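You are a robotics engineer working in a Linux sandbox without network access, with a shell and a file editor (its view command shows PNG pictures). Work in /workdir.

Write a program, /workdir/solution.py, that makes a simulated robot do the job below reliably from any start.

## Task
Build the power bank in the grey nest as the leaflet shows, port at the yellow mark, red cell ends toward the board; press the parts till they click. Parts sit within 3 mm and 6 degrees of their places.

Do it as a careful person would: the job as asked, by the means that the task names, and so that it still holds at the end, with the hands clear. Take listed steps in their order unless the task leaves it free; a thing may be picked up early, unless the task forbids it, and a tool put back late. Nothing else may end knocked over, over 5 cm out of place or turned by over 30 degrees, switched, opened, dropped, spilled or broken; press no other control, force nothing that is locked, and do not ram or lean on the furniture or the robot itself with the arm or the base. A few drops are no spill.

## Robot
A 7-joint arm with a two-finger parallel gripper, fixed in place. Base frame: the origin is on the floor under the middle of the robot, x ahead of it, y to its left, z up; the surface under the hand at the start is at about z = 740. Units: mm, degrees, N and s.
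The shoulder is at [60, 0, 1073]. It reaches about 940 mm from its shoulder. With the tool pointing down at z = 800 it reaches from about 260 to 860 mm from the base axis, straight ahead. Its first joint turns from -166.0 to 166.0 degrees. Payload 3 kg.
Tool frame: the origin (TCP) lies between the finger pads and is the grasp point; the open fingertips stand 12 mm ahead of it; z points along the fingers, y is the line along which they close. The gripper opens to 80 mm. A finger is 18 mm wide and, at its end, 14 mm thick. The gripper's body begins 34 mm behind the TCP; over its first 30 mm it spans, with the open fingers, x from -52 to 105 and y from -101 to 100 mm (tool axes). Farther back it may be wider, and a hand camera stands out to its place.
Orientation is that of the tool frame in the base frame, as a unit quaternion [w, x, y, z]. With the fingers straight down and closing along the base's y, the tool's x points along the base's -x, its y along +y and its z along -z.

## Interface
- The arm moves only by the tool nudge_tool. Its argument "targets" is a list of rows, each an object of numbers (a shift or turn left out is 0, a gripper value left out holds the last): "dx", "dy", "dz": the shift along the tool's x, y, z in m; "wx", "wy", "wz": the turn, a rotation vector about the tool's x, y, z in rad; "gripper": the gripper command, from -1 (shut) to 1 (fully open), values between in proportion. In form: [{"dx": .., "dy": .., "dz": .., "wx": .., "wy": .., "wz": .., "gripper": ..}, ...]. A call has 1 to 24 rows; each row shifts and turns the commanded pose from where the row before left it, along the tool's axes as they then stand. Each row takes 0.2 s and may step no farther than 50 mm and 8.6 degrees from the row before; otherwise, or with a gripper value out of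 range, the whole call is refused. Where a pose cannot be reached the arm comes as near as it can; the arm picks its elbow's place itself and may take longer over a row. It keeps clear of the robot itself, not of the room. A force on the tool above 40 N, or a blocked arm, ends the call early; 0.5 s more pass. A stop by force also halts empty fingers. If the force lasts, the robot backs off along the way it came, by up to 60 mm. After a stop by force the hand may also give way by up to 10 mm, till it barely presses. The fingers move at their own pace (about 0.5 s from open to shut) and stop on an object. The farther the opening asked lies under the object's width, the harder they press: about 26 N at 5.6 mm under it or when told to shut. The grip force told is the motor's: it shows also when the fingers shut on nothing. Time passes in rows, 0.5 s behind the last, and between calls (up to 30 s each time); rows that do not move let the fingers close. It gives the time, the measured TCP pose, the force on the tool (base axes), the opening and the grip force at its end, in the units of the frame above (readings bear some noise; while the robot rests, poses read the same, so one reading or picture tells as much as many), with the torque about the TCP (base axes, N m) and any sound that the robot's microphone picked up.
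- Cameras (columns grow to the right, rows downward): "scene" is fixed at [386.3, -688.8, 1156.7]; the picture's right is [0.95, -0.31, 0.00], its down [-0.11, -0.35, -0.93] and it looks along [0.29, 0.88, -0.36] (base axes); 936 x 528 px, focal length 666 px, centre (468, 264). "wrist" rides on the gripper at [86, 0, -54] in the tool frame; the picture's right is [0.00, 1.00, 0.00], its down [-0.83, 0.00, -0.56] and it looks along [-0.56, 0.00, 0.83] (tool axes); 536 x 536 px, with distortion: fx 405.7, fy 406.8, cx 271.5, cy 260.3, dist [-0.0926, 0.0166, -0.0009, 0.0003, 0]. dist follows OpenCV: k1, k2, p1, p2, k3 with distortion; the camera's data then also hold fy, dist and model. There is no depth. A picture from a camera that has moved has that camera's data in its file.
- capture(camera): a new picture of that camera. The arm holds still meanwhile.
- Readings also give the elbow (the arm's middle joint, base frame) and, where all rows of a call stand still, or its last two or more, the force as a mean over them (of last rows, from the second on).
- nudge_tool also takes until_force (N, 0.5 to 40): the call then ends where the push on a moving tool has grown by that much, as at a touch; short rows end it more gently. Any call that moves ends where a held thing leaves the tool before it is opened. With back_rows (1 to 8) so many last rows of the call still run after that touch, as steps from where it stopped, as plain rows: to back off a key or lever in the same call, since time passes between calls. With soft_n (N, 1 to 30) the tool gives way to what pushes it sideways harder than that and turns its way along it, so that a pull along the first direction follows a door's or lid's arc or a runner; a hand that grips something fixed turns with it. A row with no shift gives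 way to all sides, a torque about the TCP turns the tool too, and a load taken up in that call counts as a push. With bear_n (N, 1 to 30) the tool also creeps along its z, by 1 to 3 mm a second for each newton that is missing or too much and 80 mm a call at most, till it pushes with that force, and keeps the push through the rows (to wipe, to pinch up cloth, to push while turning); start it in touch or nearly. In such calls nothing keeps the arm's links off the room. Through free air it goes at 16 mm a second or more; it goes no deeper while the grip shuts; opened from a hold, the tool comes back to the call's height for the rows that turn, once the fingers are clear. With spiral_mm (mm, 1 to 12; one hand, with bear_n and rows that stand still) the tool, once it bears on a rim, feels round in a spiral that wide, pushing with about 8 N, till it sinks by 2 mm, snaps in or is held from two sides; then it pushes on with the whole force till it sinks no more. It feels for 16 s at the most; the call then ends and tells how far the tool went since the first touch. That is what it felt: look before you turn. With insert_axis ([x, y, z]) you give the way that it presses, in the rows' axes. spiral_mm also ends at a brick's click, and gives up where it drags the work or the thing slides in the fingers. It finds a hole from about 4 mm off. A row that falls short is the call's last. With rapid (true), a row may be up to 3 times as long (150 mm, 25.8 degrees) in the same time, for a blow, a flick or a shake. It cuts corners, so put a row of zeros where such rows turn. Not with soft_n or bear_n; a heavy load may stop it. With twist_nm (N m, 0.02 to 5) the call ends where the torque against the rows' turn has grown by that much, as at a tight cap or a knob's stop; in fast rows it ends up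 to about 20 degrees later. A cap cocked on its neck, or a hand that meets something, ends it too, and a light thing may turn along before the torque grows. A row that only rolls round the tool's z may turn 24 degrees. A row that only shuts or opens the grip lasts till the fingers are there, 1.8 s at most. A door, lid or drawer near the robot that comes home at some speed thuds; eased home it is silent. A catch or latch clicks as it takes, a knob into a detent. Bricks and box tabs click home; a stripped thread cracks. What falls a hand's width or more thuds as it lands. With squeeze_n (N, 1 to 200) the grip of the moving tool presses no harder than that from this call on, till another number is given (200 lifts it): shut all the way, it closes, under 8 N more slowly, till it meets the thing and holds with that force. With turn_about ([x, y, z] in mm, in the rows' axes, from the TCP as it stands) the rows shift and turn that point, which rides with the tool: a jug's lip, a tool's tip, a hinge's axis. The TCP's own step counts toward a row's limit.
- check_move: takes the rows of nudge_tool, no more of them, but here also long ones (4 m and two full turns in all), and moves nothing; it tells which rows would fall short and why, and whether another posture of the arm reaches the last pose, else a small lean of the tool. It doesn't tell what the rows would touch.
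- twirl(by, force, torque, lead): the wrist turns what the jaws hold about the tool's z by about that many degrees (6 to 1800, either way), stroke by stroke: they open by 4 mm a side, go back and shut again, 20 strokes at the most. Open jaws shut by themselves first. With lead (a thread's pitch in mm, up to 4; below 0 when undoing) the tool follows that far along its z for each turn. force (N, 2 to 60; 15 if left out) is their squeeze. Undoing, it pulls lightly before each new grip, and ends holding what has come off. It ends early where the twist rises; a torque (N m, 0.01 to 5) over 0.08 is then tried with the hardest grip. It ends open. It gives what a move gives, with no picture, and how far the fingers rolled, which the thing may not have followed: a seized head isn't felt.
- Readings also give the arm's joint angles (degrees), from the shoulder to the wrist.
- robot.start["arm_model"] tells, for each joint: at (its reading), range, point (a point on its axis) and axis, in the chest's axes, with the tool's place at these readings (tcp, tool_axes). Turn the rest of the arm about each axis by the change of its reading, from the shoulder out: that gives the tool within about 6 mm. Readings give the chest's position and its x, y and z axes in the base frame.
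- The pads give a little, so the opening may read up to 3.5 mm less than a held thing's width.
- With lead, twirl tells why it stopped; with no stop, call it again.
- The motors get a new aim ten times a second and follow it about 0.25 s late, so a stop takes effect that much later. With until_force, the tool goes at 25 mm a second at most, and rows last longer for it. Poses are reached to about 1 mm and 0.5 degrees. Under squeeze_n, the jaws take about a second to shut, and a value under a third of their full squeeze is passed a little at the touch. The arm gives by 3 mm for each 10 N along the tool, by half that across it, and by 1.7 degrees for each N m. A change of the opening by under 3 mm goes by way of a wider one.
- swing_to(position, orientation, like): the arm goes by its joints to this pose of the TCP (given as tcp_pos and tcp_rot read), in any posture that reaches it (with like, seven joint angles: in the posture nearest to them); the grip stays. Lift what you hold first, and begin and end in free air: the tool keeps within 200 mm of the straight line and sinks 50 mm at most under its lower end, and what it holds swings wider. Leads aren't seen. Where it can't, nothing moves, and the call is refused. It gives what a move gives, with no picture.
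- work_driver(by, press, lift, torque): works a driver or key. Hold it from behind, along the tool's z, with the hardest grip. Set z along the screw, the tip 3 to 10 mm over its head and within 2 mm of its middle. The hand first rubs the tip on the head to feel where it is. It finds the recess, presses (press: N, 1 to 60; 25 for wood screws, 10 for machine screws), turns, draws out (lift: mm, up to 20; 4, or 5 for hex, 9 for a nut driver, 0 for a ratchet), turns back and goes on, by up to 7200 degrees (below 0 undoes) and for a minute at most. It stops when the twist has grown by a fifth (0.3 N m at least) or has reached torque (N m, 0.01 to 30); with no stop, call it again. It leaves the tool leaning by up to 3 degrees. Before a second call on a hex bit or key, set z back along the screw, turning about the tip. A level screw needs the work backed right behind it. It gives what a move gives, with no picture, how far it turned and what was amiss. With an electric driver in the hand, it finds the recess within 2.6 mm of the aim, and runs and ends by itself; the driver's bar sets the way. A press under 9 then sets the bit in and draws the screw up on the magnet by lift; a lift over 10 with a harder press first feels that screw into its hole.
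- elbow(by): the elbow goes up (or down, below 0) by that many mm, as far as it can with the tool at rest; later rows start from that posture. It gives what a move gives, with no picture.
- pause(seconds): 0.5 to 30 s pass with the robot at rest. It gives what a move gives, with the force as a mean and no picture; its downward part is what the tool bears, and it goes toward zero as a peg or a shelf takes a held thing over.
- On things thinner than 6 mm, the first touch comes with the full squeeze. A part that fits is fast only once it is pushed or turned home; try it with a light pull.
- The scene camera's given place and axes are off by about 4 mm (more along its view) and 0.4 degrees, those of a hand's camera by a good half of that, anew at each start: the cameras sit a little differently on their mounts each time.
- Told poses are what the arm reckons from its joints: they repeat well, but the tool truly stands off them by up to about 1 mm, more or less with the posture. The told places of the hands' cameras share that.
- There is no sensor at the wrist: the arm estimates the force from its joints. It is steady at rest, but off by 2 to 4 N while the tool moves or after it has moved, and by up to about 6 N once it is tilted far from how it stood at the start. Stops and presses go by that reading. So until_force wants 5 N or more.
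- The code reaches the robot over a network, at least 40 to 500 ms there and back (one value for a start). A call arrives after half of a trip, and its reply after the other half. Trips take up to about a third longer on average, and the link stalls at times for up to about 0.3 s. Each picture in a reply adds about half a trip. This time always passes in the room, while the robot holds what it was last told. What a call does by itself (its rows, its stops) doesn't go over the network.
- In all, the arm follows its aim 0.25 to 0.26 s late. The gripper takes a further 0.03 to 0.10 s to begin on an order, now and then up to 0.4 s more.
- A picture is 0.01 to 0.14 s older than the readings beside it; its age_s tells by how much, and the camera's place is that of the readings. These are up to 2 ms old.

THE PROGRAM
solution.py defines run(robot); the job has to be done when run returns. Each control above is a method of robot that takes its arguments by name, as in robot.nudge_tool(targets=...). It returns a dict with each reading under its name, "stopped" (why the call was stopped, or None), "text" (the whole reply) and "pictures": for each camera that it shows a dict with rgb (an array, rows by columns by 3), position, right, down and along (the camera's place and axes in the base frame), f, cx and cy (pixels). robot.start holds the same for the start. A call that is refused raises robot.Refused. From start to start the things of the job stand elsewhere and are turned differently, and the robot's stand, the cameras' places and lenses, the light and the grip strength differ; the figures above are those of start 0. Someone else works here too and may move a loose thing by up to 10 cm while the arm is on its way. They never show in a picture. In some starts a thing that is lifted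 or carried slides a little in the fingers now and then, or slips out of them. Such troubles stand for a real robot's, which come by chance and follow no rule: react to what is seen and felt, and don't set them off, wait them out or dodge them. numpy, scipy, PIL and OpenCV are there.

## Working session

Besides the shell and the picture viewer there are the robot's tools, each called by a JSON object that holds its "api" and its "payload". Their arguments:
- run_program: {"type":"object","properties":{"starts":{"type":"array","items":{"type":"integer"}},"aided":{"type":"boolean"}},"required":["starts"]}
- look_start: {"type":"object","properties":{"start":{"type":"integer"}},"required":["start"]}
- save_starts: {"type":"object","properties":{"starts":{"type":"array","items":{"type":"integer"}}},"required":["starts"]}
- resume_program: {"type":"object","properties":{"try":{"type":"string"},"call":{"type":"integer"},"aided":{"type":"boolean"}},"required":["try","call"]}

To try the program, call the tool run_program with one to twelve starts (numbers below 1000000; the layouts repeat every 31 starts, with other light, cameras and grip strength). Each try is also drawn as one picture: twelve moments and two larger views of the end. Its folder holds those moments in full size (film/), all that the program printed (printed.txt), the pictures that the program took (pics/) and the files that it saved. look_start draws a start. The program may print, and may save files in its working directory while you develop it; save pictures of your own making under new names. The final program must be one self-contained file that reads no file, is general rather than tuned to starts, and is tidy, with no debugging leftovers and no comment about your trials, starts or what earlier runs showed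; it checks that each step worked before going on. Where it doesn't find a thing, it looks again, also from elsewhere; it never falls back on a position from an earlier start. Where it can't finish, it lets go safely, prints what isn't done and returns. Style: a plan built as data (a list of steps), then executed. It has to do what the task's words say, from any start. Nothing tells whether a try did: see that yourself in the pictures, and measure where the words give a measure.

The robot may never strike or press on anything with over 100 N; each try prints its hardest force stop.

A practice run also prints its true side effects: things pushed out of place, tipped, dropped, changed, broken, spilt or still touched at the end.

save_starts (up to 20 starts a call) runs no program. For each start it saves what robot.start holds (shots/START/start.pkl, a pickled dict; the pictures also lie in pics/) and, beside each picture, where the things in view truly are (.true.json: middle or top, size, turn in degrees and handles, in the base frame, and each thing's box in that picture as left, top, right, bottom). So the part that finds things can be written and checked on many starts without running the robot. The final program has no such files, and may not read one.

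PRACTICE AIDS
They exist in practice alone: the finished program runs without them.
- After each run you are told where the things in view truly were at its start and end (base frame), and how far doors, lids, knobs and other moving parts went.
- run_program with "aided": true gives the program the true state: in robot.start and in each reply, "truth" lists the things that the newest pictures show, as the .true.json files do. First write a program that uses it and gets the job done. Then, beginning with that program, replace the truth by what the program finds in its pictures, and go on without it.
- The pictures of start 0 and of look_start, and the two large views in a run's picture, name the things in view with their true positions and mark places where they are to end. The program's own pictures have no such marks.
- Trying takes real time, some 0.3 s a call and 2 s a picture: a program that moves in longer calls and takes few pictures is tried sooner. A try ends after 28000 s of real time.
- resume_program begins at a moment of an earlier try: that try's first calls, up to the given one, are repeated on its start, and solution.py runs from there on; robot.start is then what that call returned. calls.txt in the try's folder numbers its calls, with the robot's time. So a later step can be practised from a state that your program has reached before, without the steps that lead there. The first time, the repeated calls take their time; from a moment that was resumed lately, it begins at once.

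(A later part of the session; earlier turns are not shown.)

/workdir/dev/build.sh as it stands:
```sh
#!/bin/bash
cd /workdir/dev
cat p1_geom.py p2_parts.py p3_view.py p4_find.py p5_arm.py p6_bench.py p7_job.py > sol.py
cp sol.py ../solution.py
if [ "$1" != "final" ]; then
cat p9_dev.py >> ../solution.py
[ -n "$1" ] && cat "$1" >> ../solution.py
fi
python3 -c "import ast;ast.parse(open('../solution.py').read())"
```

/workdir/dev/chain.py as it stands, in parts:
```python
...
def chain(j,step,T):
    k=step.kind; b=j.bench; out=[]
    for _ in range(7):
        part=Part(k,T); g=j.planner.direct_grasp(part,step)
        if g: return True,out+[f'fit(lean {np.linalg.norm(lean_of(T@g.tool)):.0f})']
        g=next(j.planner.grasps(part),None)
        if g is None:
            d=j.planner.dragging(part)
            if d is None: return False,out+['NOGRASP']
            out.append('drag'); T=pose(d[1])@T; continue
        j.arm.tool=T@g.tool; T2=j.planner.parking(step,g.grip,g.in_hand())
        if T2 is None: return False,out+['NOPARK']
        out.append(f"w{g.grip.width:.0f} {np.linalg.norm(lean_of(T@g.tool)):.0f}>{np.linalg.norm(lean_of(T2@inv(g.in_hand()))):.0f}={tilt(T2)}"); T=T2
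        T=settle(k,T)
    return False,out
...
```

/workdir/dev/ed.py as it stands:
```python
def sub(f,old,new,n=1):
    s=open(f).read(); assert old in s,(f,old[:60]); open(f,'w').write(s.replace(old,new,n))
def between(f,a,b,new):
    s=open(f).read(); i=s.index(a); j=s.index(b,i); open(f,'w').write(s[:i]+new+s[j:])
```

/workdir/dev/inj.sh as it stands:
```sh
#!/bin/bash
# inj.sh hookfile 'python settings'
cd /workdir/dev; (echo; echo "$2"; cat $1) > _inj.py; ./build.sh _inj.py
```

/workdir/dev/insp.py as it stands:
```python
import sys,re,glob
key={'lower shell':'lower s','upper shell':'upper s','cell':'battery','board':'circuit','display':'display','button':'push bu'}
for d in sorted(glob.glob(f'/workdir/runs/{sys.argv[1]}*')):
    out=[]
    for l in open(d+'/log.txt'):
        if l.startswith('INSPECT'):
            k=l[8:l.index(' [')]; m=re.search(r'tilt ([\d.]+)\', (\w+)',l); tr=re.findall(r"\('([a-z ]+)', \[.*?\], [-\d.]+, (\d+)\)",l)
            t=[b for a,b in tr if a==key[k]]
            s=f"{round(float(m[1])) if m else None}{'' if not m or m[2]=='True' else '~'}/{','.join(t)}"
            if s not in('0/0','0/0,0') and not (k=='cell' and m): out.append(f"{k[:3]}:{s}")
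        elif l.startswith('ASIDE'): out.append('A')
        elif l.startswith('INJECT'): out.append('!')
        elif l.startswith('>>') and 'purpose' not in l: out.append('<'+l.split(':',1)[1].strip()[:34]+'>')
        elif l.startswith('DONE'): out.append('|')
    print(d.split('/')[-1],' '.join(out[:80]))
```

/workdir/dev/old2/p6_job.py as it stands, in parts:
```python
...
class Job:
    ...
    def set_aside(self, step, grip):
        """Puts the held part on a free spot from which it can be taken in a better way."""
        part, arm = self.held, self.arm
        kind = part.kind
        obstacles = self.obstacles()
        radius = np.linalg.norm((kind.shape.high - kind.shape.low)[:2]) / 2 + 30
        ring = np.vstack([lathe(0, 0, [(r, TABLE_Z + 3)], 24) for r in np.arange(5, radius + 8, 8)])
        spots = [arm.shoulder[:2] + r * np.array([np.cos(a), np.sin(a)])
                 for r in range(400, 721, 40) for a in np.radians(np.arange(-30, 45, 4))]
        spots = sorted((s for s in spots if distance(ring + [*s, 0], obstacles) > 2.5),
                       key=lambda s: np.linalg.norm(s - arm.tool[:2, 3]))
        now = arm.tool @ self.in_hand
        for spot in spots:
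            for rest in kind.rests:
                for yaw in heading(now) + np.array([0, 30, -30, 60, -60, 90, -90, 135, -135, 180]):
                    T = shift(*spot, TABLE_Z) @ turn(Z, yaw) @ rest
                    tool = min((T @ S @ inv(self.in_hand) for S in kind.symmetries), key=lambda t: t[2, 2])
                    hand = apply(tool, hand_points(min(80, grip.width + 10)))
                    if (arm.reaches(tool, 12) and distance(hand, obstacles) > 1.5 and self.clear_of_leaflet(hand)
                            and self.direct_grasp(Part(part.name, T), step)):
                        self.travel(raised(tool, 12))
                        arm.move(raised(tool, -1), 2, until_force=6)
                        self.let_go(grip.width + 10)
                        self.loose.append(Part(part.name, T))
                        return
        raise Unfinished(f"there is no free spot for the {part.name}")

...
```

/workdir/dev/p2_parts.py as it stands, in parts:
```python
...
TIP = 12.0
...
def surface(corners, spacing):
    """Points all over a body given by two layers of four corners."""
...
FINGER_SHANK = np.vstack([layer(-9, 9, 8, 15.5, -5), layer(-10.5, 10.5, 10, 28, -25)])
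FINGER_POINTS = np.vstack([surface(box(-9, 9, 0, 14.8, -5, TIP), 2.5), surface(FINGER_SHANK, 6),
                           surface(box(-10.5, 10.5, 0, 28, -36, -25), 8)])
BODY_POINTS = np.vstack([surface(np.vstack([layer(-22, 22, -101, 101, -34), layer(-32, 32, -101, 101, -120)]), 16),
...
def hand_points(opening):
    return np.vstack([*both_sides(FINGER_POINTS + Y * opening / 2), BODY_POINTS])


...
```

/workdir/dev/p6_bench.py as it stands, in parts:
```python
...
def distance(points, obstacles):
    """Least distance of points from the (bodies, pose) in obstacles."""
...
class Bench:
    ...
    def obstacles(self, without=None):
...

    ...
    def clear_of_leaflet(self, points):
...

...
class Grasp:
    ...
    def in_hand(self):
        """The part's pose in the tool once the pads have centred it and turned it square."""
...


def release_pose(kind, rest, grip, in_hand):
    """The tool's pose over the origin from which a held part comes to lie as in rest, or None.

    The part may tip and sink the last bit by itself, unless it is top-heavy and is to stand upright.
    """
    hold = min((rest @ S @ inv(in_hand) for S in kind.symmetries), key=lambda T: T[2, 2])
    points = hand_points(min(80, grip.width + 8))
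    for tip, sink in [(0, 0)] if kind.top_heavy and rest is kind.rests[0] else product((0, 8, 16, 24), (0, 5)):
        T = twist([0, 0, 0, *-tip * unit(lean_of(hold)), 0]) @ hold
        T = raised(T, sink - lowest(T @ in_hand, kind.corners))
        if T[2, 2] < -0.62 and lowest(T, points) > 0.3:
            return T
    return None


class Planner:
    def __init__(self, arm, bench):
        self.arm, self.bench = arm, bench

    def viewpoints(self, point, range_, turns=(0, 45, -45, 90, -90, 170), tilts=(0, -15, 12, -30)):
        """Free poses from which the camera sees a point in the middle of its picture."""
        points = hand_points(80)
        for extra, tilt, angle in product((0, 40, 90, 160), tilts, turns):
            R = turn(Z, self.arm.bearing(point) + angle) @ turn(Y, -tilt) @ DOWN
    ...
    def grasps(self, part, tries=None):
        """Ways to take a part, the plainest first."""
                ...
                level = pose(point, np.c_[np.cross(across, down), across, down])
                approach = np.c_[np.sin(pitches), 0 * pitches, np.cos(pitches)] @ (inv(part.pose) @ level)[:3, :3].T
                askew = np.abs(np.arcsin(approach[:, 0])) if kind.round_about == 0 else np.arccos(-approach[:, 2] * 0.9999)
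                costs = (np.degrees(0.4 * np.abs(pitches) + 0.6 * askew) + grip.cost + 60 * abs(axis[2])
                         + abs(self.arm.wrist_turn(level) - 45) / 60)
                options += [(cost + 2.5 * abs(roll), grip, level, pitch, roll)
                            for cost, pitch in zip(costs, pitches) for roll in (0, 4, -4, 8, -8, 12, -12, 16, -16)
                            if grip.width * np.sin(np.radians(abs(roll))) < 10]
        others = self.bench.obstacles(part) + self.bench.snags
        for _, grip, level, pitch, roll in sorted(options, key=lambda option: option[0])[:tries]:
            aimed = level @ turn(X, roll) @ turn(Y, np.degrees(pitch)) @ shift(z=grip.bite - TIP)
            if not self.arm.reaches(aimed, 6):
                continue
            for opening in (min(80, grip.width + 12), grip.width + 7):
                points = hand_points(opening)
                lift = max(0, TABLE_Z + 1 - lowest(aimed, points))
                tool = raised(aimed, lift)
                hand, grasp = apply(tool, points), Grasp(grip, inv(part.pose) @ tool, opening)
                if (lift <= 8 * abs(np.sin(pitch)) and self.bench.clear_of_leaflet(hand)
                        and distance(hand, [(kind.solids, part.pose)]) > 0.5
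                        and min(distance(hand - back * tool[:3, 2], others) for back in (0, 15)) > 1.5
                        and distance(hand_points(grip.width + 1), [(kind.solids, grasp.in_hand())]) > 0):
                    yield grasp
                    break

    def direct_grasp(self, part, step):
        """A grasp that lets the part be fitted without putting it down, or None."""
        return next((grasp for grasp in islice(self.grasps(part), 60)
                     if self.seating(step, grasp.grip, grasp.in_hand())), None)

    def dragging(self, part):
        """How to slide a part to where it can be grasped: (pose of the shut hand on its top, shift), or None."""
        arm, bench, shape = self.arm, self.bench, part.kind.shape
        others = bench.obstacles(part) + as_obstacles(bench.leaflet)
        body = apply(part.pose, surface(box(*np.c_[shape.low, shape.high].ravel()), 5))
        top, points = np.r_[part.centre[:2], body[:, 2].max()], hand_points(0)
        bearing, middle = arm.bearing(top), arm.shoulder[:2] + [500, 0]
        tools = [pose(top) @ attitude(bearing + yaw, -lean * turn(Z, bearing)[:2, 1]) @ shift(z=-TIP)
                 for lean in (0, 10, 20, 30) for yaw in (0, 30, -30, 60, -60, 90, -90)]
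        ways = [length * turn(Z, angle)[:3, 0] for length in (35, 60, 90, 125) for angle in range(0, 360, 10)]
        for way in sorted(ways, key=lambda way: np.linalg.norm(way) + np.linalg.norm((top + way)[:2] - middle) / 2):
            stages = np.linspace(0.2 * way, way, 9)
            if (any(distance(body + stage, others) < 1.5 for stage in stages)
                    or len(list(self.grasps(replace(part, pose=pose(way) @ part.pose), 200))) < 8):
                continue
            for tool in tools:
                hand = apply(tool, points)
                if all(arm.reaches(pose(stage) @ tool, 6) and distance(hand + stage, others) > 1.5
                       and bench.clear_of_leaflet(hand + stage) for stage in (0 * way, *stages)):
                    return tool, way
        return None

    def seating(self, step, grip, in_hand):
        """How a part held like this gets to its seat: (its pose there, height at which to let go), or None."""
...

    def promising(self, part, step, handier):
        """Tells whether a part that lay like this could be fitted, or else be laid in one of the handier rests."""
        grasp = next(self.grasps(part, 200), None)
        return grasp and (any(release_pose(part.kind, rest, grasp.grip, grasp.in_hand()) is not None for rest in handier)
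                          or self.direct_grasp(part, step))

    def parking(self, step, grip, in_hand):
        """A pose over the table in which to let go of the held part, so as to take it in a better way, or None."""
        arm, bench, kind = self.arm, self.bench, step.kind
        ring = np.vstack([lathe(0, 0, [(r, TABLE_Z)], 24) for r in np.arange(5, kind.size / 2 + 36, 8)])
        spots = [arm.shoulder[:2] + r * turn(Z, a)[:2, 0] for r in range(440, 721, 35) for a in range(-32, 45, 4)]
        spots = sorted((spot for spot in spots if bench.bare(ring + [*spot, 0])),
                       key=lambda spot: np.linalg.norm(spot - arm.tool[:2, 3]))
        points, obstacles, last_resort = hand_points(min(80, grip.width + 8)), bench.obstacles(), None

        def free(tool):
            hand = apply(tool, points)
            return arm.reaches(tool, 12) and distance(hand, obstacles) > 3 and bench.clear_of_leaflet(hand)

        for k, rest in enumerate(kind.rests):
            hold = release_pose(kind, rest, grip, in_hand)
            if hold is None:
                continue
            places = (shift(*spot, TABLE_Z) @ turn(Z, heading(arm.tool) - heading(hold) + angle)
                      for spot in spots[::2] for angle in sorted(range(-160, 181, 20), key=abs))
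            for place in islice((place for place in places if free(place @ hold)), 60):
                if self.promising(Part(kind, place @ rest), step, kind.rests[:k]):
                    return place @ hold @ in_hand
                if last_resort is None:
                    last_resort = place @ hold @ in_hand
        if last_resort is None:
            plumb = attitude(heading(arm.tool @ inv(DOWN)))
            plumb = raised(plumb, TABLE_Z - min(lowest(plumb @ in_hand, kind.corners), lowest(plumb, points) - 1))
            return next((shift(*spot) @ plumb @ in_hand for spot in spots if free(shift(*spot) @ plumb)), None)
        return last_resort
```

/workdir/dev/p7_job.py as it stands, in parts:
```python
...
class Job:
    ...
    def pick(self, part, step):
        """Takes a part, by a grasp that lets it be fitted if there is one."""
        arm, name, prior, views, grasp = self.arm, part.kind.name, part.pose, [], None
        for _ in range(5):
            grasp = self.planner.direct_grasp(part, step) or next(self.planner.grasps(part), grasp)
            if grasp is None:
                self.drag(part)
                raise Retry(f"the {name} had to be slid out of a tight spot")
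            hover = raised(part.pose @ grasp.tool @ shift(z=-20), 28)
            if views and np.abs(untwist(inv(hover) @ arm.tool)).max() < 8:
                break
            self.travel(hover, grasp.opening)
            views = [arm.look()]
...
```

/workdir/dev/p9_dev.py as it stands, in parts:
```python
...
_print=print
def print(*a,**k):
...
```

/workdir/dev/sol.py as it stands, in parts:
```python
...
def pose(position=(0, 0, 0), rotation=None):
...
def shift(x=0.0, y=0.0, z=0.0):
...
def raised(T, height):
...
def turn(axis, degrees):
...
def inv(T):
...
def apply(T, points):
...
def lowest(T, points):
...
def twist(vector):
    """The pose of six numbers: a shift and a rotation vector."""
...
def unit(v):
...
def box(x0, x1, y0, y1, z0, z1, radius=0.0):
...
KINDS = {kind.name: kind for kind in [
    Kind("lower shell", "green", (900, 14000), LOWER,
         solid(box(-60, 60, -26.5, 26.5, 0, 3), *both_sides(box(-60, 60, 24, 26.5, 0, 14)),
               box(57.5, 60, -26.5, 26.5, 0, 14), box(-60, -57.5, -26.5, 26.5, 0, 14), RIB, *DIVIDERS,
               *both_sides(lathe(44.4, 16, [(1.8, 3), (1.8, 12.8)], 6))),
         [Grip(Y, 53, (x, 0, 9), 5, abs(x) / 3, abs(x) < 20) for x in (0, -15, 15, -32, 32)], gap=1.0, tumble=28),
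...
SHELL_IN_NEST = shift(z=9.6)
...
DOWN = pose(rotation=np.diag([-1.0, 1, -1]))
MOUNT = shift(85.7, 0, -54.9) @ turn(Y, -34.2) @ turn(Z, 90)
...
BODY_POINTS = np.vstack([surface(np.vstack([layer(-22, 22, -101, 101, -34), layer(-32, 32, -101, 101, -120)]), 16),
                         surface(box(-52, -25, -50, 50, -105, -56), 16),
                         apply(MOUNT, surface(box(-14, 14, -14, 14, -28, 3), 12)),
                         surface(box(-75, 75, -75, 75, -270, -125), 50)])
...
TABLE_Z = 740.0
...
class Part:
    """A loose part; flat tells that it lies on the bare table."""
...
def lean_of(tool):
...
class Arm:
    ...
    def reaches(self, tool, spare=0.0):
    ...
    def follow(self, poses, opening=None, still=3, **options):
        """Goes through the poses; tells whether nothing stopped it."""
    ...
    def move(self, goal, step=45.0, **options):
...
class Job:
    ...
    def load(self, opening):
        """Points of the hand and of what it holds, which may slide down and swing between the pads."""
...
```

```bash
cd /workdir/dev; cat > x.py <<'EOF'
from ed import *
between('p6_bench.py','def release_pose(','class Planner:','''def release_pose(kind, rest, grip, in_hand, most_tip=24):
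    """The tool's pose over the origin from which a held part comes to lie as in rest, or None.

    The part may tip and sink the last bit by itself, unless it is top-heavy and is to stand upright.
    """
    hold = min((rest @ S @ inv(in_hand) for S in kind.symmetries), key=lambda T: T[2, 2])
    points = hand_points(min(80, grip.width + 8))
    delicate = kind.top_heavy and rest is kind.rests[0]
    for tip, sink in [(0, 0)] if delicate else product(range(0, most_tip + 1, 8), (0, 5)):
        T = twist([0, 0, 0, *-tip * unit(lean_of(hold)), 0]) @ hold
        T = raised(T, sink - lowest(T @ in_hand, kind.corners))
        if T[2, 2] < -0.62 and lowest(T, points) > 0.3:
            return T
    return None


''')
between('p6_bench.py','''        others = self.bench.obstacles(part) + self.bench.snags''','    def dragging','''        others = self.bench.obstacles(part) + self.bench.snags
        floor = lowest(part.pose, kind.corners) if part.flat else TABLE_Z
        for _, grip, level, pitch, roll in sorted(options, key=lambda option: option[0])[:tries]:
            aimed = level @ turn(X, roll) @ turn(Y, np.degrees(pitch)) @ shift(z=grip.bite - TIP)
            lift = max(0, floor + 1 - lowest(aimed, hand_points(grip.width + 12)))
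            if lift > 7 * abs(aimed[2, 0]) or not self.arm.reaches(aimed, 6):
                continue
            tool = aimed @ shift(lift and lift / aimed[2, 0])
            for opening in (min(80, grip.width + 12), grip.width + 7):
                hand, grasp = apply(tool, hand_points(opening)), Grasp(grip, inv(part.pose) @ tool, opening)
                if (self.bench.clear_of_leaflet(hand) and distance(hand, [(kind.solids, part.pose)]) > 0.5
                        and min(distance(hand - back * tool[:3, 2], others) for back in (0, 15)) > 1.5
                        and distance(hand_points(grip.width + 1), [(kind.solids, grasp.in_hand())]) > 0):
                    yield grasp
                    break

    def useful_grasp(self, part, step, tries=None):
        """A grasp by which a part can be fitted, or else be laid down more handily than it lies; or None."""
        kind, seen = part.kind, []
        for grasp in islice(self.grasps(part, tries), 60):
            if self.seating(step, grasp.grip, grasp.in_hand()):
                return grasp
            seen.append(grasp)
        present = np.argmax([max((rest @ S)[2, :3] @ part.pose[2, :3] for S in kind.symmetries) for rest in kind.rests])
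        return next((grasp for tip, grasp, rest in product((8, 16), seen, kind.rests[:present])
                     if release_pose(kind, rest, grasp.grip, grasp.in_hand(), tip) is not None), None)

''')
between('p6_bench.py','    def promising(','    def parking','')
sub('p6_bench.py','if self.promising(Part(kind, place @ rest), step, kind.rests[:k]):','if self.useful_grasp(Part(kind, place @ rest), step, 400):')
sub('p6_bench.py','for k, rest in enumerate(kind.rests):','for rest in kind.rests:')
sub('p7_job.py','self.planner.direct_grasp(part, step)','self.planner.useful_grasp(part, step)')
sub('p2_parts.py','''FINGER_POINTS = np.vstack([surface(box(-9, 9, 0, 14.8, -5, TIP), 2.5), surface(FINGER_SHANK, 6),
                           surface(box(-10.5, 10.5, 0, 28, -36, -25), 8)])''','''FINGER_POINTS = np.vstack([surface(box(-9, 9, 0, 14.8, -5, TIP), 2.5), surface(FINGER_SHANK, 6),
                           surface(box(-10.5, 10.5, 0, 28, -36, -25), 8), np.linspace(-5 * Z, TIP * Z, 18)])''')
sub('chain.py','''g=j.planner.direct_grasp(part,step)
        if g: return''','''g=j.planner.useful_grasp(part,step)
        if g and j.planner.seating(step,g.grip,g.in_hand()): return''')
sub('chain.py','g=next(j.planner.grasps(part),None)','g=g or next(j.planner.grasps(part),None)')
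EOF
python3 x.py && ./build.sh && export OMP_NUM_THREADS=1 OPENBLAS_NUM_THREADS=1 && (timeout 500 python3 chain.py [3,6] 5 > c1.txt & timeout 500 python3 chain.py [4] 5 > c2.txt; wait; cat c1.txt c2.txt)
```

```text
board 90 y [ 786. -214.] True ['w44 52>30=8', 'fit(lean 0)'] 1s
board 90 y [731.  23.] True ['w44 48>26=16', 'fit(lean 0)'] 1s
board 90 y [558. -58.] True ['w44 52>30=8', 'fit(lean 0)'] 1s
board 90 y [599.  -9.] True ['w44 40>34=16', 'fit(lean 0)'] 1s
board 90 y [ 598. -204.] True ['w44 36>38=16', 'fit(lean 0)'] 0s
board 173 x [531.  17.] True ['w44 33>50=98', 'w44 36>38=16', 'fit(lean 0)'] 1s
board 173 x [593. 204.] True ['w44 37>38=106', 'w44 44>30=16', 'fit(lean 0)'] 1s
board 173 x [ 745. -185.] True ['w44 52>38=90', 'w44 52>30=8', 'fit(lean 0)'] 1s
board 173 x [ 597. -296.] True ['w44 48>34=98', 'w44 52>30=8', 'fit(lean 0)'] 1s
board 173 x [580.  84.] True ['w44 52>38=90', 'w44 52>30=8', 'fit(lean 0)'] 1s
button 72 y [638.  54.] True ['w13 32>40=0', 'fit(lean 0)'] 1s
button 72 y [ 735. -173.] True ['w13 24>24=72', 'w13 44>28=0', 'fit(lean 0)'] 2s
button 72 y [609. 115.] True ['fit(lean 52)'] 0s
button 72 y [ 522. -143.] True ['fit(lean 52)'] 0s
button 72 y [763.  79.] True ['w13 28>28=72', 'w13 32>40=0', 'fit(lean 0)'] 3s
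button 90 y [ 799. -154.] True ['w13 8>10=72', 'w13 48>24=0', 'fit(lean 0)'] 4s
button 90 y [556. -74.] True ['w13 32>14=72', 'w13 32>40=0', 'fit(lean 0)'] 2s
button 90 y [ 623. -234.] True ['w13 52>34=72', 'fit(lean 52)'] 0s
button 90 y [733.  58.] True ['w13 32>14=72', 'w13 32>40=0', 'fit(lean 0)'] 1s
button 90 y [562. 279.] True ['w13 52>34=72', 'fit(lean 52)'] 1s
button 180 y [ 725. -187.] True ['w8 36>48=96', 'fit(lean 52)'] 1s
button 180 y [ 666. -115.] True ['w8 36>48=96', 'w13 32>40=0', 'fit(lean 0)'] 2s
button 180 y [ 661. -290.] True ['w8 36>48=96', 'w13 32>40=0', 'fit(lean 0)'] 2s
button 180 y [ 644. -174.] True ['w8 36>48=96', 'w13 32>40=0', 'fit(lean 0)'] 2s
button 180 y [758.  63.] True ['w8 36>48=96', 'w13 28>44=0', 'fit(lean 0)'] 2s
display 42 y [ 786. -214.] True ['fit(lean 36)'] 0s
display 42 y [528. 152.] True ['fit(lean 40)'] 0s
display 42 y [605. -28.] True ['fit(lean 40)'] 0s
display 42 y [656. 288.] True ['fit(lean 36)'] 0s
display 42 y [ 598. -204.] True ['fit(lean 36)'] 0s
display 50 x [552.  74.] True ['w16 48>2=0', 'fit(lean 0)'] 0s
display 50 x [759.  56.] True ['w16 16>34=0', 'fit(lean 0)'] 1s
display 50 x [ 574. -251.] True ['w16 36>14=0', 'fit(lean 0)'] 0s
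display 50 x [ 597. -296.] True ['w16 36>14=0', 'fit(lean 0)'] 0s
display 50 x [ 599. -171.] True ['w16 36>14=0', 'fit(lean 0)'] 0s
display 90 y [655. 237.] True ['w20 44>4=42', 'fit(lean 36)'] 0s
display 90 y [ 705. -153.] True ['w20 52>4=42', 'fit(lean 40)'] 0s
display 90 y [593. -47.] True ['w20 32>16=42', 'fit(lean 36)'] 0s
display 90 y [575. 298.] True ['w20 52>4=42', 'fit(lean 40)'] 0s
display 90 y [ 623. -234.] True ['w20 52>4=42', 'fit(lean 40)'] 0s
display 90 x [608.  46.] True ['w16 52>30=31', 'fit(lean 36)'] 0s
display 90 x [687. 251.] True ['w16 52>30=31', 'fit(lean 24)'] 0s
display 90 x [ 657. -172.] True ['w16 52>30=31', 'fit(lean 36)'] 0s
display 90 x [735.  15.] True ['w16 36>4=50', 'w16 48>2=0', 'fit(lean 0)'] 1s
display 90 x [793.  75.] True ['w16 53>12=50', 'w16 48>2=0', 'fit(lean 0)'] 1s
display 180 y [576. 293.] True ['w20 52>30=98', 'w20 52>4=42', 'fit(lean 40)'] 1s
display 180 y [627.   2.] True ['w16 52>30=98', 'w16 52>30=31', 'fit(lean 40)'] 1s
display 180 y [ 644. -174.] True ['w16 52>30=98', 'w16 52>30=31', 'fit(lean 40)'] 1s
display 180 y [696. -82.] True ['w16 52>30=98', 'w16 52>30=31', 'fit(lean 40)'] 1s
display 180 y [ 556. -166.] True ['w16 52>30=98', 'w16 52>30=31', 'fit(lean 40)'] 1s
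```

```bash
cd /workdir/dev; ./inj.sh f_drop.py "COUNTS={'lower shell':2,'cell':1,'board':4,'display':3,'upper shell':2,'button':3}; SEED=0; WHERE=(0.15,0.55); MINLEN=5"
```

```text
(no output)
```

{"api": "run_program", "payload": {"starts": [33,40,47,36], "aided": true}}

```text
start 33: the program ran to its end; ended at 972 s after 542 calls; force stops 0; side effects: none; picture: runs/027_start33/film.png
truly, at the start (base frame, mm): lower shell middle [542.0, 151.0, 749.0], turned 167.0 degrees; circuit board middle [575.0, -55.0, 746.0], turned -39.0 degrees; battery cell middle [711.0, 224.0, 752.0], turned -132.0 degrees; battery cell middle [823.0, 371.0, 750.0], turned 165.0 degrees; display module middle [765.0, -7.0, 747.0], turned -143.0 degrees; upper shell middle [700.0, -138.0, 749.0], turned -168.0 degrees; push button middle [532.0, -187.0, 747.0], turned 28.0 degrees
truly, at the end (base frame, mm): lower shell middle [680.0, 39.0, 759.0], turned -90.0 degrees; circuit board middle [680.0, -1.0, 762.0], turned -90.0 degrees; battery cell middle [692.0, 55.0, 763.0], turned -90.0 degrees; battery cell middle [667.0, 55.0, 763.0], turned -90.0 degrees; display module middle [680.0, 6.0, 766.0], turned -90.0 degrees; upper shell middle [694.0, -52.0, 758.0], turned -137.0 degrees; push button middle [532.0, -187.0, 747.0], turned 28.0 degrees; small parts holder middle [640.0, -260.0, 744.0], turned -90.0 degrees; power bank leaflet middle [942.0, 105.0, 873.0], turned -86.0 degrees; cell rest middle [744.0, 271.0, 743.0], turned -118.0 degrees
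lower shell into the nest: let go on purpose
lower shell into the nest: let go on purpose
first cell: let go on purpose
circuit board: let go on purpose
circuit board: let go on purpose
circuit board: let go on purpose
circuit board: let go on purpose
circuit board: stopped in row 1: the held thing left the tool; the commanded pose is now the measured one
display module: let go on purpose
display module: let go on purpose
display module: let go on purpose
upper shell: let go on purpose
upper shell: let go on purpose
Stopped: the upper shell lies where the hand cannot get at it. Not done: upper shell, push button.

start 40: the program ran to its end; ended at 1058 s after 537 calls; force stops 0; side effects: none; picture: runs/027_start40/film.png
truly, at the start (base frame, mm): lower shell middle [494.0, -136.0, 749.0], turned 108.0 degrees; circuit board middle [592.0, -279.0, 746.0], turned 5.0 degrees; battery cell middle [815.0, 165.0, 750.0], turned 175.0 degrees; battery cell middle [752.0, 13.0, 754.0], turned -78.0 degrees; display module middle [594.0, -366.0, 747.0], turned -66.0 degrees; upper shell middle [769.0, -278.0, 749.0], turned -125.0 degrees; push button middle [865.0, -346.0, 747.0], turned -171.0 degrees; cell rest middle [729.0, 8.0, 743.0], turned -78.0 degrees
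truly, at the end (base frame, mm): lower shell middle [679.0, -160.0, 759.0], turned -90.0 degrees; circuit board middle [679.0, -201.0, 762.0], turned -89.0 degrees; battery cell middle [667.0, -145.0, 763.0], turned -90.0 degrees; battery cell middle [692.0, -145.0, 763.0], turned -90.0 degrees; display module middle [679.0, -193.0, 766.0], turned 90.0 degrees; upper shell middle [720.0, -222.0, 758.0], turned -112.0 degrees; push button middle [865.0, -346.0, 747.0], turned -171.0 degrees; cell rest middle [729.0, 8.0, 743.0], turned -78.0 degrees; small parts holder middle [640.0, -460.0, 744.0], turned -90.0 degrees; power bank leaflet middle [953.0, -88.0, 873.0], turned -87.0 degrees
lower shell into the nest: let go on purpose
lower shell into the nest: let go on purpose
first cell: let go on purpose
circuit board: let go on purpose
circuit board: let go on purpose
circuit board: let go on purpose
circuit board: let go on purpose
display module: let go on purpose
display module: let go on purpose
display module: let go on purpose
upper shell: let go on purpose
upper shell: let go on purpose
Stopped: the upper shell lies where the hand cannot get at it. Not done: upper shell, push button.

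start 47: the program ran to its end; ended at 925 s after 538 calls; force stops 0; side effects: bank key on the floor; picture: runs/027_start47/film.png
truly, at the start (base frame, mm): lower shell middle [545.0, 207.0, 749.0], turned -100.0 degrees; circuit board middle [571.0, 62.0, 746.0], turned -163.0 degrees; battery cell middle [676.0, 393.0, 754.0], turned -122.0 degrees; battery cell middle [714.0, 369.0, 754.0], turned -122.0 degrees; display module middle [528.0, -195.0, 747.0], turned -134.0 degrees; upper shell middle [780.0, -81.0, 749.0], turned -127.0 degrees; push button middle [615.0, 184.0, 747.0], turned 112.0 degrees; small parts holder middle [640.0, -160.0, 744.0], turned -90.0 degrees
truly, at the end (base frame, mm): lower shell middle [679.0, 139.0, 759.0], turned -90.0 degrees; upper shell middle [679.0, 139.0, 769.0], turned -90.0 degrees
lower shell into the nest: let go on purpose
lower shell into the nest: let go on purpose
lower shell into the nest: the lower shell had to be slid out of a tight spot
first cell: let go on purpose
circuit board: let go on purpose
circuit board: let go on purpose
circuit board: let go on purpose
display module: let go on purpose
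display module: let go on purpose
display module: let go on purpose
upper shell: let go on purpose
upper shell: let go on purpose
Stopped: no loose button was found. Not done: push button.

start 36: the program ran to its end; ended at 1287 s after 590 calls; force stops 1, the hardest at 40 N; side effects: none; picture: runs/027_start36/film.png
truly, at the start (base frame, mm): lower shell middle [546.0, 201.0, 749.0], turned 62.0 degrees; circuit board middle [667.0, -45.0, 746.0], turned 100.0 degrees; battery cell middle [802.0, 180.0, 750.0], turned -23.0 degrees; battery cell middle [692.0, 334.0, 751.0], turned 130.0 degrees; display module middle [746.0, 34.0, 747.0], turned -164.0 degrees; upper shell middle [806.0, -39.0, 749.0], turned 173.0 degrees; push button middle [617.0, -23.0, 747.0], turned -118.0 degrees; cell rest middle [685.0, 416.0, 743.0], turned -81.0 degrees
truly, at the end (base frame, mm): lower shell middle [680.0, 140.0, 759.0], turned -90.0 degrees; circuit board middle [681.0, 100.0, 762.0], turned -90.0 degrees; battery cell middle [668.0, 155.0, 763.0], turned -90.0 degrees; battery cell middle [693.0, 155.0, 763.0], turned -89.0 degrees; display module middle [740.0, 45.0, 748.0], turned 163.0 degrees; upper shell middle [806.0, -39.0, 749.0], turned 173.0 degrees; push button middle [617.0, -23.0, 747.0], turned -118.0 degrees; small parts holder middle [640.0, -160.0, 744.0], turned -90.0 degrees; power bank leaflet middle [967.0, 224.0, 873.0], turned -92.0 degrees; cell rest middle [685.0, 416.0, 743.0], turned -81.0 degrees
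lower shell into the nest: let go on purpose
lower shell into the nest: let go on purpose
first cell: let go on purpose
circuit board: let go on purpose
circuit board: let go on purpose
circuit board: let go on purpose
circuit board: let go on purpose
display module: let go on purpose
display module: let go on purpose
display module: the fingers met something on their way to the display
display module: the display had to be slid out of a tight spot
display module: the fingers met something on their way to the display
display module: the display had to be slid out of a tight spot
display module: the fingers met something on their way to the display
display module: the display had to be slid out of a tight spot
display module: the display had to be slid out of a tight spot
display module: the fingers met something on their way to the display
display module: the display had to be slid out of a tight spot
display module: the fingers met something on their way to the display
display module: the display had to be slid out of a tight spot
display module: the fingers met something on their way to the display
display module: the display had to be slid out of a tight spot
display module: the display had to be slid out of a tight spot
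Stopped: the display would not go in. Not done: display module, upper shell, push button.
```

```bash
cd /workdir/dev; python3 insp.py 027
```

```text
027_start33 ! ! | ! | A | ! ! boa:14~/14 ! ! <stopped in row 1: the held thing l> A | ! ! dis:49/47 A ! dis:90/90 A dis:42/40 | ! ! upp:None/ upp:None/27 upp:None/27 upp:None/27 upp:27~/27 <the upper shell lies where the han>
027_start36 ! low:12~/12 ! low:15~/16 | ! | | ! ! ! boa:13~/13 ! boa:11~/11 | ! dis:49/47 A dis:90/90 A dis:42/40 ! dis:49/47 <the fingers met something on their> dis:50/47 <the display had to be slid out of > dis:90/90 <the fingers met something on their> dis:90/90 <the display had to be slid out of > dis:90/90 <the fingers met something on their> dis:90/90 <the display had to be slid out of > dis:90/90 <the display had to be slid out of > dis:90/90 A dis:42/40 <the fingers met something on their> dis:42/40 <the display had to be slid out of > dis:90/90 <the fingers met something on their> dis:90/90 <the display had to be slid out of > dis:90/90 A dis:42/40 <the fingers met something on their> dis:42/40 <the display had to be slid out of > dis:90/90 <the display had to be slid out of > <the display would not go in. Not d>
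027_start40 ! low:4~/5 ! low:9~/9 | ! | | ! boa:15~/15 ! boa:13~/13 ! boa:15~/15 ! boa:13~/13 | ! dis:180/180 A dis:90/90 A dis:47~/47 A ! ! dis:None/ dis:90/90 A dis:50/47 A | ! upp:8~/8 ! upp:27~/27 <the upper shell lies where the han>
027_start47 ! ! <the lower shell had to be slid out> | ! | | ! boa:24~/24 ! boa:14~/14 ! boa:13~/13 | ! ! dis:90/90 A dis:42/40 ! dis:180/180 A dis:42/40 | ! ! | but:None/ <no loose button was found. Not don>
```

```bash
cd /workdir/dev; grep -n -B9 "met something" ../runs/027_start36/log.txt | grep -v PIC | cut -c1-210 | head -64; grep -n '!!' ../runs/027_start36/log.txt | cut -c1-200 | tail -22
```

```text
604-    fit measure display pic 127 q 0.58 d [-0.64, -0.01, 0.4, -0.01, 0.22, 0.61] -> [777.22, 154.48, 743.41] yaw -94.68 tilt 49.1
605-  t699.9 pick n4 at [756.3, 156.4, 773.2] err [1.1, 0.3, 0.5, -0.1, -0.3, -0.3] F [1.6, 1.0, 0.6] op 28.3 {'until_force': 10}
606-  t701.2 trim n1 at [754.9, 156.0, 773.2] err [-0.7, -0.2, 0.3, -0.0, -0.2, 0.3] F [1.8, 1.1, 0.0] op 28.3 
608-    fit measure display pic 128 q 0.61 d [-0.71, -0.12, 0.04, -0.07, 0.59, 0.58] -> [777.12, 154.36, 743.02] yaw -94.71 tilt 48.8
609-    fit measure display pic 128 q 0.56 d [0.04, -0.07, -0.04, -0.12, 0.38, 0.16] -> [777.13, 154.29, 742.94] yaw -94.54 tilt 48.4
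610-  !! None stopped in row 4: the force on the tool changed by as much as was asked; the commanded pose now lies on the row's line, as far along as the tool got
611-  t703.2 pick n3 at [761.8, 155.5, 762.6] err [-1.8, 0.1, 3.8, -0.2, 0.2, 0.2] F [3.5, 2.8, 1.7] op 28.3 {'until_force': 10}
612:>> display module: the fingers met something on their way to the display
--
639-  t763.7 travel n22 at [742.5, 134.2, 799.6] err [-1.3, -0.0, -0.1, -0.0, -0.4, 0.4] F [1.7, -1.3, 1.7] op 32.4  J [25, 47, -22, 109, -40, -14, -126]
641-    fit measure display pic 135 q 0.50 d [-0.49, -0.28, -0.67, 0.09, 0.46, -0.4] -> [771.81, 135.57, 746.67] yaw 169.16 tilt 89.2
642-  t767.4 pick n5 at [746.1, 134.1, 767.7] err [0.5, -0.2, -0.1, 0.2, 0.0, -0.2] F [1.7, 1.1, 1.7] op 32.4 {'until_force': 10}
644-    fit measure display pic 136 q 0.56 d [-0.4, -0.39, -0.95, 0.09, -0.08, 0.03] -> [771.9, 135.5, 746.46] yaw 150.91 tilt 89.7
645-    fit measure display pic 136 q 0.62 d [0.14, -0.04, 0.37, 0.03, -0.38, -0.06] -> [772.04, 135.46, 746.87] yaw 55.93 tilt 90.1
646-  !! None stopped in row 3: the force on the tool changed by as much as was asked; the commanded pose now lies on the row's line, as far along as the tool got
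647-  t769.3 pick n3 at [750.3, 133.8, 762.5] err [-4.6, -0.8, 7.9, 0.1, 0.5, -0.3] F [0.7, 0.8, 2.1] op 32.4 {'until_force': 10}
648:>> display module: the fingers met something on their way to the display
--
688-  t866.5 travel n25 at [725.8, 112.5, 803.0] err [0.4, 0.2, 0.6, -0.1, 0.1, -0.2] F [1.8, -0.4, 1.2] op 32.2  J [8, 42, -5, 113, -44, -9, -132]
690-    fit measure display pic 147 q 0.68 d [0.09, -0.24, 0.68, 0.1, -0.22, 0.37] -> [748.62, 115.49, 748.61] yaw 101.07 tilt 90.0
691-  t869.5 pick n4 at [726.2, 111.8, 772.7] err [-0.4, -0.3, 0.4, -0.1, -0.2, 0.1] F [2.0, 0.5, 2.0] op 32.2 {'until_force': 10}
693-    fit measure display pic 148 q 0.50 d [-0.09, -0.14, -0.64, 0.13, -0.34, -0.09] -> [748.44, 115.54, 747.3] yaw 76.06 tilt 90.1
694-    fit measure display pic 148 q 0.47 d [-0.09, 0.26, -0.31, -0.03, 0.07, 0.06] -> [748.35, 115.81, 746.98] yaw 89.97 tilt 90.0
695-  !! None stopped in row 4: the force on the tool changed by as much as was asked; the commanded pose now lies on the row's line, as far along as the tool got
696-  t871.7 pick n3 at [733.9, 113.1, 762.2] err [-0.9, -0.8, 4.8, 0.2, -0.3, 0.2] F [3.1, -1.0, 1.6] op 32.2 {'until_force': 10}
697:>> display module: the fingers met something on their way to the display
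--
775-  t1028.9 travel n20 at [753.7, 58.0, 800.9] err [-0.2, 0.1, 0.1, 0.1, -0.2, 0.1] F [-0.1, 0.4, 1.7] op 32.1  J [26, 47, -28, 106, -52, -6, -98]
777-    fit measure display pic 166 q 0.73 d [0.1, -0.43, 0.6, 0.01, 0.27, 0.05] -> [777.93, 50.31, 740.91] yaw 163.46 tilt 41.5
778-  t1031.9 pick n5 at [754.6, 57.3, 769.0] err [-0.3, 0.2, -0.0, 0.1, 0.1, -0.2] F [0.5, -0.1, 2.1] op 32.1 {'until_force': 10}
780-    fit measure display pic 167 q 0.75 d [0.12, -0.36, 0.27, 0.16, 0.77, -0.02] -> [777.91, 50.38, 740.53] yaw 163.39 tilt 41.0
781-    fit measure display pic 167 q 0.81 d [0.03, 0.03, -0.0, 0.13, 0.51, -0.05] -> [777.89, 50.42, 740.48] yaw 163.36 tilt 40.4
782-  !! None stopped in row 4: the force on the tool changed by as much as was asked; the commanded pose now lies on the row's line, as far along as the tool got
783-  t1033.9 pick n3 at [761.6, 55.8, 762.5] err [-3.3, 1.6, 5.9, -0.1, -0.2, -0.0] F [0.9, 0.3, 0.8] op 32.1 {'until_force': 10}
784:>> display module: the fingers met something on their way to the display
--
812-  t1091.1 travel n20 at [728.0, 50.5, 799.1] err [-0.2, -0.5, -0.8, 0.2, -0.3, 0.2] F [-0.4, 0.2, 3.3] op 31.9  J [32, 48, -36, 112, -54, -11, -94]
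814-    fit measure display pic 174 q 0.66 d [-0.09, -0.18, -0.51, 0.28, 0.52, 0.02] -> [755.55, 42.73, 747.12] yaw 149.07 tilt 89.3
815-  t1094.5 pick n4 at [730.6, 49.8, 768.8] err [0.3, -0.3, 0.5, 0.1, -0.2, 0.1] F [1.3, 1.8, 2.2] op 31.9 {'until_force': 10}
817-    fit measure display pic 175 q 0.64 d [-0.09, -0.25, -1.22, 0.27, 0.3, 0.31] -> [755.56, 42.69, 746.43] yaw 137.14 tilt 89.6
818-    fit measure display pic 175 q 0.69 d [0.15, -0.05, 0.2, 0.06, -0.07, -0.01] -> [755.71, 42.64, 746.64] yaw 126.24 tilt 89.6
819-  !! None stopped in row 4: the force on the tool changed by as much as was asked; the commanded pose now lies on the row's line, as far along as the tool got
820-  t1096.5 pick n3 at [736.8, 47.4, 757.9] err [-2.5, 0.0, 3.3, 0.2, 0.2, -0.3] F [1.9, 0.9, 3.3] op 31.9 {'until_force': 10}
821:>> display module: the fingers met something on their way to the display
--
887-  t1206.8 travel n21 at [752.6, 58.1, 799.3] err [0.4, 0.2, -0.4, 0.2, -0.2, 0.1] F [1.5, 0.0, 0.8] op 31.9  J [37, 53, -41, 108, -45, -13, -96]
889-    fit measure display pic 190 q 0.72 d [-0.28, -0.31, 0.27, 0.01, 0.35, 0.09] -> [777.47, 50.04, 740.76] yaw 163.48 tilt 41.4
890-  t1209.8 pick n4 at [754.3, 56.7, 769.4] err [-0.1, -0.2, 0.5, 0.3, -0.2, -0.0] F [-0.6, -0.2, 0.6] op 31.9 {'until_force': 10}
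892-    fit measure display pic 191 q 0.76 d [-0.25, -0.37, -0.06, -0.06, 0.65, 0.08] -> [777.48, 49.97, 740.4] yaw 163.61 tilt 41.2
893-    fit measure display pic 191 q 0.73 d [-0.0, -0.03, -0.08, -0.04, 0.29, 0.02] -> [777.44, 49.94, 740.3] yaw 163.73 tilt 40.9
894-  !! None stopped in row 4: the force on the tool changed by as much as was asked; the commanded pose now lies on the row's line, as far along as the tool got
895-  t1211.9 pick n3 at [761.1, 55.6, 762.4] err [-3.3, 1.7, 6.1, 0.0, 0.0, -0.0] F [0.1, -2.3, 4.3] op 31.9 {'until_force': 10}
896:>> display module: the fingers met something on their way to the display
244:  !! snap None
291:  !! snap None
610:  !! None stopped in row 4: the force on the tool changed by as much as was asked; the commanded pose now lies on the row's line, as far along as the tool got
624:  !! None stopped in row 11: the force on the tool changed by as much as was asked; the commanded pose now lies on the row's line, as far along as the tool got
646:  !! None stopped in row 3: the force on the tool changed by as much as was asked; the commanded pose now lies on the row's line, as far along as the tool got
660:  !! None stopped in row 10: the force on the tool changed by as much as was asked; the commanded pose now lies on the row's line, as far along as the tool got
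695:  !! None stopped in row 4: the force on the tool changed by as much as was asked; the commanded pose now lies on the row's line, as far along as the tool got
709:  !! None stopped in row 10: the force on the tool changed by as much as was asked; the commanded pose now lies on the row's line, as far along as the tool got
725:  !! None stopped in row 10: the force on the tool changed by as much as was asked; the commanded pose now lies on the row's line, as far along as the tool got
782:  !! None stopped in row 4: the force on the tool changed by as much as was asked; the commanded pose now lies on the row's line, as far along as the tool got
796:  !! None stopped in row 9: the force on the tool changed by as much as was asked; the commanded pose now lies on the row's line, as far along as the tool got
819:  !! None stopped in row 4: the force on the tool changed by as much as was asked; the commanded pose now lies on the row's line, as far along as the tool got
833:  !! None stopped in row 10: the force on the tool changed by as much as was asked; the commanded pose now lies on the row's line, as far along as the tool got
894:  !! None stopped in row 4: the force on the tool changed by as much as was asked; the commanded pose now lies on the row's line, as far along as the tool got
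908:  !! None stopped in row 10: the force on the tool changed by as much as was asked; the commanded pose now lies on the row's line, as far along as the tool got
911:  !! None stopped in row 5: the force on the tool passed its limit at 40 N (the readings are from after the stop); the commanded pose is now the measured one
925:  !! None stopped in row 10: the force on the tool changed by as much as was asked; the commanded pose now lies on the row's line, as far along as the tool got
```

```bash
cd /workdir/dev; cat > x.py <<'EOF'
from sol import *
import pickle
P,L=pickle.load(open('../runs/027_start36/dev.pkl','rb'))
for n,p in [(128,[761.8,155.5,762.6]),(136,[750.3,133.8,762.5]),(148,[733.9,113.1,762.2]),(167,[761.6,55.8,762.5]),(175,[736.8,47.4,757.9]),(191,[761.1,55.6,762.4])]:
    pic=P[n][0]; R=np.c_[pic['right'],pic['down'],pic['along']]
    T=pose(pic['position'],R)@inv(MOUNT); T[:3,3]=p
    print(n,'x',T[:3,0].round(2),'y',T[:3,1].round(2),'z',T[:3,2].round(2))
    H=apply(T,BODY_POINTS); k=H[:,2].argmin(); print('   lowest body',H[k].round(),BODY_POINTS[k].round())
    nest=shift(680,140,741)@turn(Z,-90); base=nest@SHELL_IN_NEST
    build=np.vstack([apply(nest,surface(box(-67.7,67.7,-34.2,34.2,8,17.4),3)),apply(base,surface(box(-60,60,-26.5,26.5,0,14),3)),apply(base,surface(box(-50,20,-13,13,0,23.8),3)),apply(base@shift(40.1,0,6),KINDS['board'].corners)])
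    Q=apply(inv(T),build); m=(Q[:,2]<-34)&(abs(Q[:,1])<101)
    for z0,z1 in((-34,-50),(-50,-64),(-64,-90),(-90,-130)):
        mm=m&(Q[:,2]<z0)&(Q[:,2]>z1)
        if mm.any(): k=np.abs(Q[mm,0]).argmin(); print('   build nearest in tool',Q[mm][k].round())
EOF
python3 x.py; ls ../runs/027_start36/film | head -20
```

```text
128 x [ 0.84 -0.07  0.53] y [-0.08 -1.   -0.  ] z [ 0.53 -0.04 -0.85]
   lowest body [717.  58. 779.] [-22. 101. -34.]
   build nearest in tool [-49.  41. -45.]
   build nearest in tool [-57.  36. -50.]
136 x [0.81 0.03 0.59] y [ 0.04 -1.   -0.01] z [ 0.59  0.03 -0.81]
   lowest body [717.  31. 776.] [-22. 101. -34.]
   build nearest in tool [-38. -59. -41.]
   build nearest in tool [-49.  -1. -50.]
148 x [0.85 0.02 0.53] y [ 0.07 -0.99 -0.07] z [ 0.53  0.1  -0.84]
   lowest body [705.   9. 772.] [-22. 101. -34.]
   build nearest in tool [-33. -11. -34.]
167 x [ 0.74 -0.22  0.64] y [-0.29 -0.96  0.  ] z [ 0.61 -0.18 -0.77]
   lowest body [703. 125. 772.] [-52. -50. -56.]
   build nearest in tool [-45.  -7. -40.]
   build nearest in tool [-57. -61. -50.]
   build nearest in tool [-58. -47. -64.]
   build nearest in tool [-90. -93. -90.]
175 x [ 0.78 -0.23  0.59] y [-0.28 -0.96 -0.  ] z [ 0.57 -0.16 -0.81]
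   lowest body [672. -39. 772.] [-22. 101. -34.]
   build nearest in tool [-36. -29. -34.]
   build nearest in tool [-42. -60. -50.]
   build nearest in tool [-61. -69. -64.]
191 x [ 0.73 -0.22  0.64] y [-0.28 -0.96 -0.  ] z [ 0.62 -0.18 -0.77]
   lowest body [674.  29. 772.] [-52.  50. -56.]
   build nearest in tool [-44.  -8. -40.]
   build nearest in tool [-56. -31. -50.]
   build nearest in tool [-58. -51. -64.]
   build nearest in tool [-89. -94. -90.]
00_0s.png
01_45s.png
02_99s.png
03_150s.png
04_217s.png
05_310s.png
06_429s.png
07_600s.png
08_830s.png
09_975s.png
10_1157s.png
11_1287s.png
```

View /workdir/runs/027_start36/film.png

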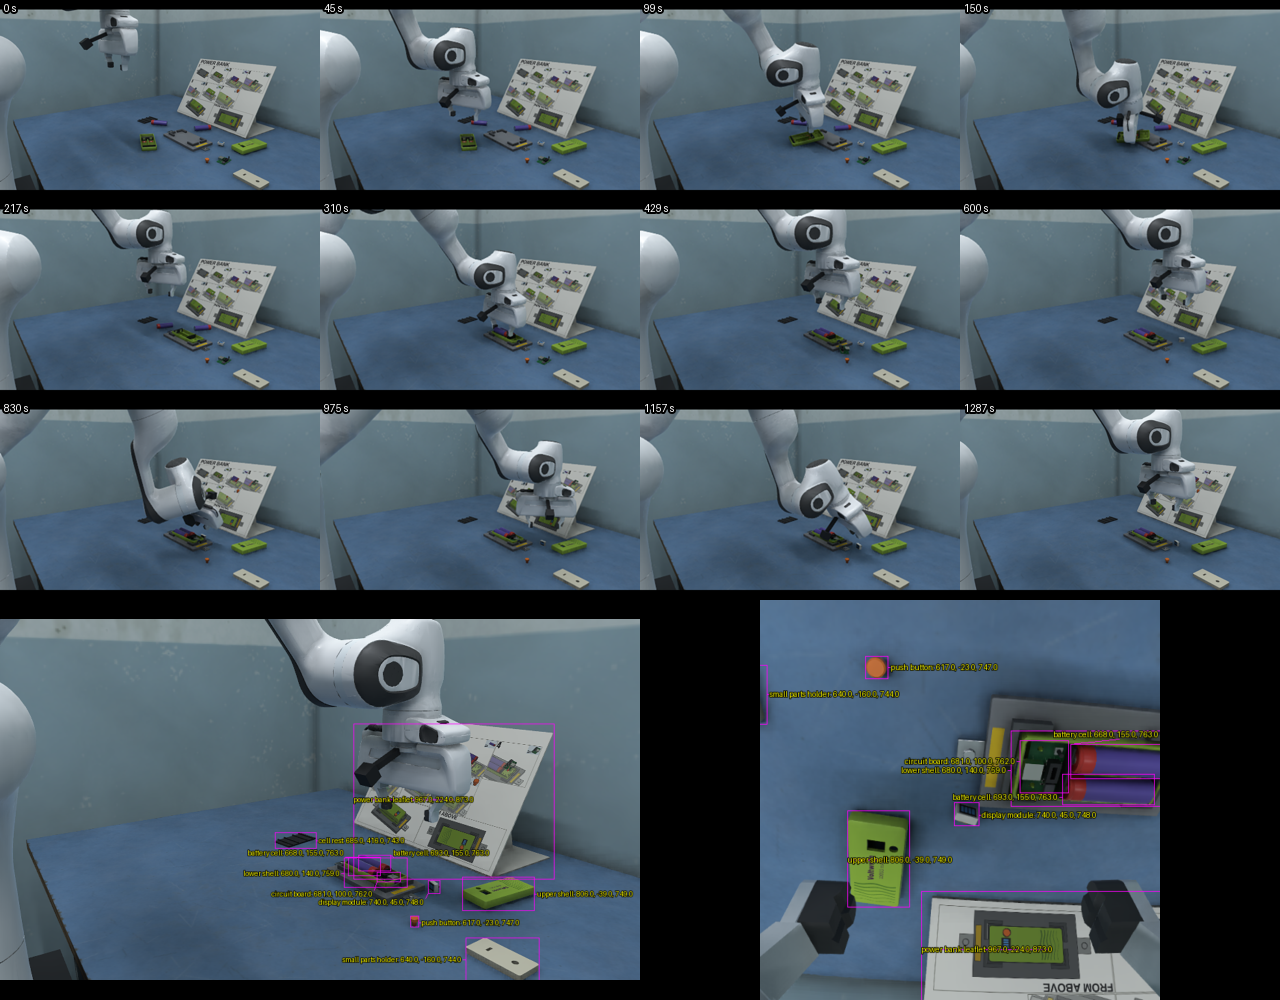

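```bash
cd /workdir/dev; python3 -c "
import json,glob
for f in glob.glob('../shots/0/pics/*scene*.true.json'):
    d=json.load(open(f)); print(str(d)[:1500])
"; cat > f_probe.py <<'EOF'
def run(robot):
    arm=Arm(robot)
    for lean,yaw in ((0,90),(52,90),(58,90),(64,90),(70,90)):
        R=turn(Z,yaw)@turn(Y,-lean)@turn(Z,180)@DOWN
        T=shift(470,-250,830)@R
        arm.move(T,30,opening=30)
        arm.move(shift(470,-250,790)@R,10,until_force=8)
        arm.move(shift(470,-250,745)@R,2,until_force=8)
        arm.follow([],still=6,bear_n=6)
        _print(lean,arm.tool[:3,0].round(2),arm.tool[:3,2].round(2),arm.tool[:3,3].round(1),arm.force,arm.reply['torque'],lowest(arm.tool,BODY_POINTS).round(1),lowest(arm.tool,hand_points(30)).round(1))
        arm.move(T,10)
EOF
./build.sh f_probe.py
```

```text
{'time_s': 0.0, 'things': [{'name': 'lower shell', 'centre': [603.0, 339.0, 749.0], 'size': [120.0, 53.0, 18.0], 'yaw': -137.0, 'tilt': 0, 'foot_top_z': [740.0, 758.0], 'box': [364, 243, 429, 279]}, {'name': 'circuit board', 'centre': [605.0, -47.0, 746.0], 'size': [31.0, 44.0, 12.0], 'yaw': -137.0, 'tilt': 0, 'foot_top_z': [740.0, 752.0], 'box': [450, 364, 493, 390]}, {'name': 'battery cell', 'centre': [840.0, 288.0, 750.0], 'size': [70.0, 21.0, 21.0], 'yaw': -11.0, 'tilt': 0, 'foot_top_z': [740.0, 761.0], 'box': [519, 247, 561, 261]}, {'name': 'battery cell', 'centre': [711.0, 444.0, 750.0], 'size': [70.0, 21.0, 21.0], 'yaw': -80.0, 'tilt': 0, 'foot_top_z': [740.0, 761.0], 'box': [429, 223, 455, 244]}, {'name': 'display module', 'centre': [587.0, 126.0, 747.0], 'size': [16.0, 20.0, 14.0], 'yaw': -2.0, 'tilt': 0, 'foot_top_z': [740.0, 754.0], 'box': [412, 308, 427, 322]}, {'name': 'upper shell', 'centre': [781.0, -25.0, 749.0], 'size': [120.0, 53.0, 18.0], 'yaw': 136.0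, 'tilt': 0, 'foot_top_z': [740.0, 758.0], 'box': [546, 320, 649, 367]}, {'name': 'push button', 'centre': [664.0, -243.0, 747.0], 'size': [13.0, 13.0, 14.0], 'yaw': 67.0, 'tilt': 0, 'foot_top_z': [740.0, 754.0], 'box': [590, 461, 604, 479]}, {'name': 'small parts holder', 'centre': [640.0, -160.0, 744.0], 'size': [84.0, 44.0, 9.0], 'yaw': -90.0, 'tilt': 0, 'foot_top_z': [740.0, 749.0], 'box': [504, 399, 574, 459]}]}
```

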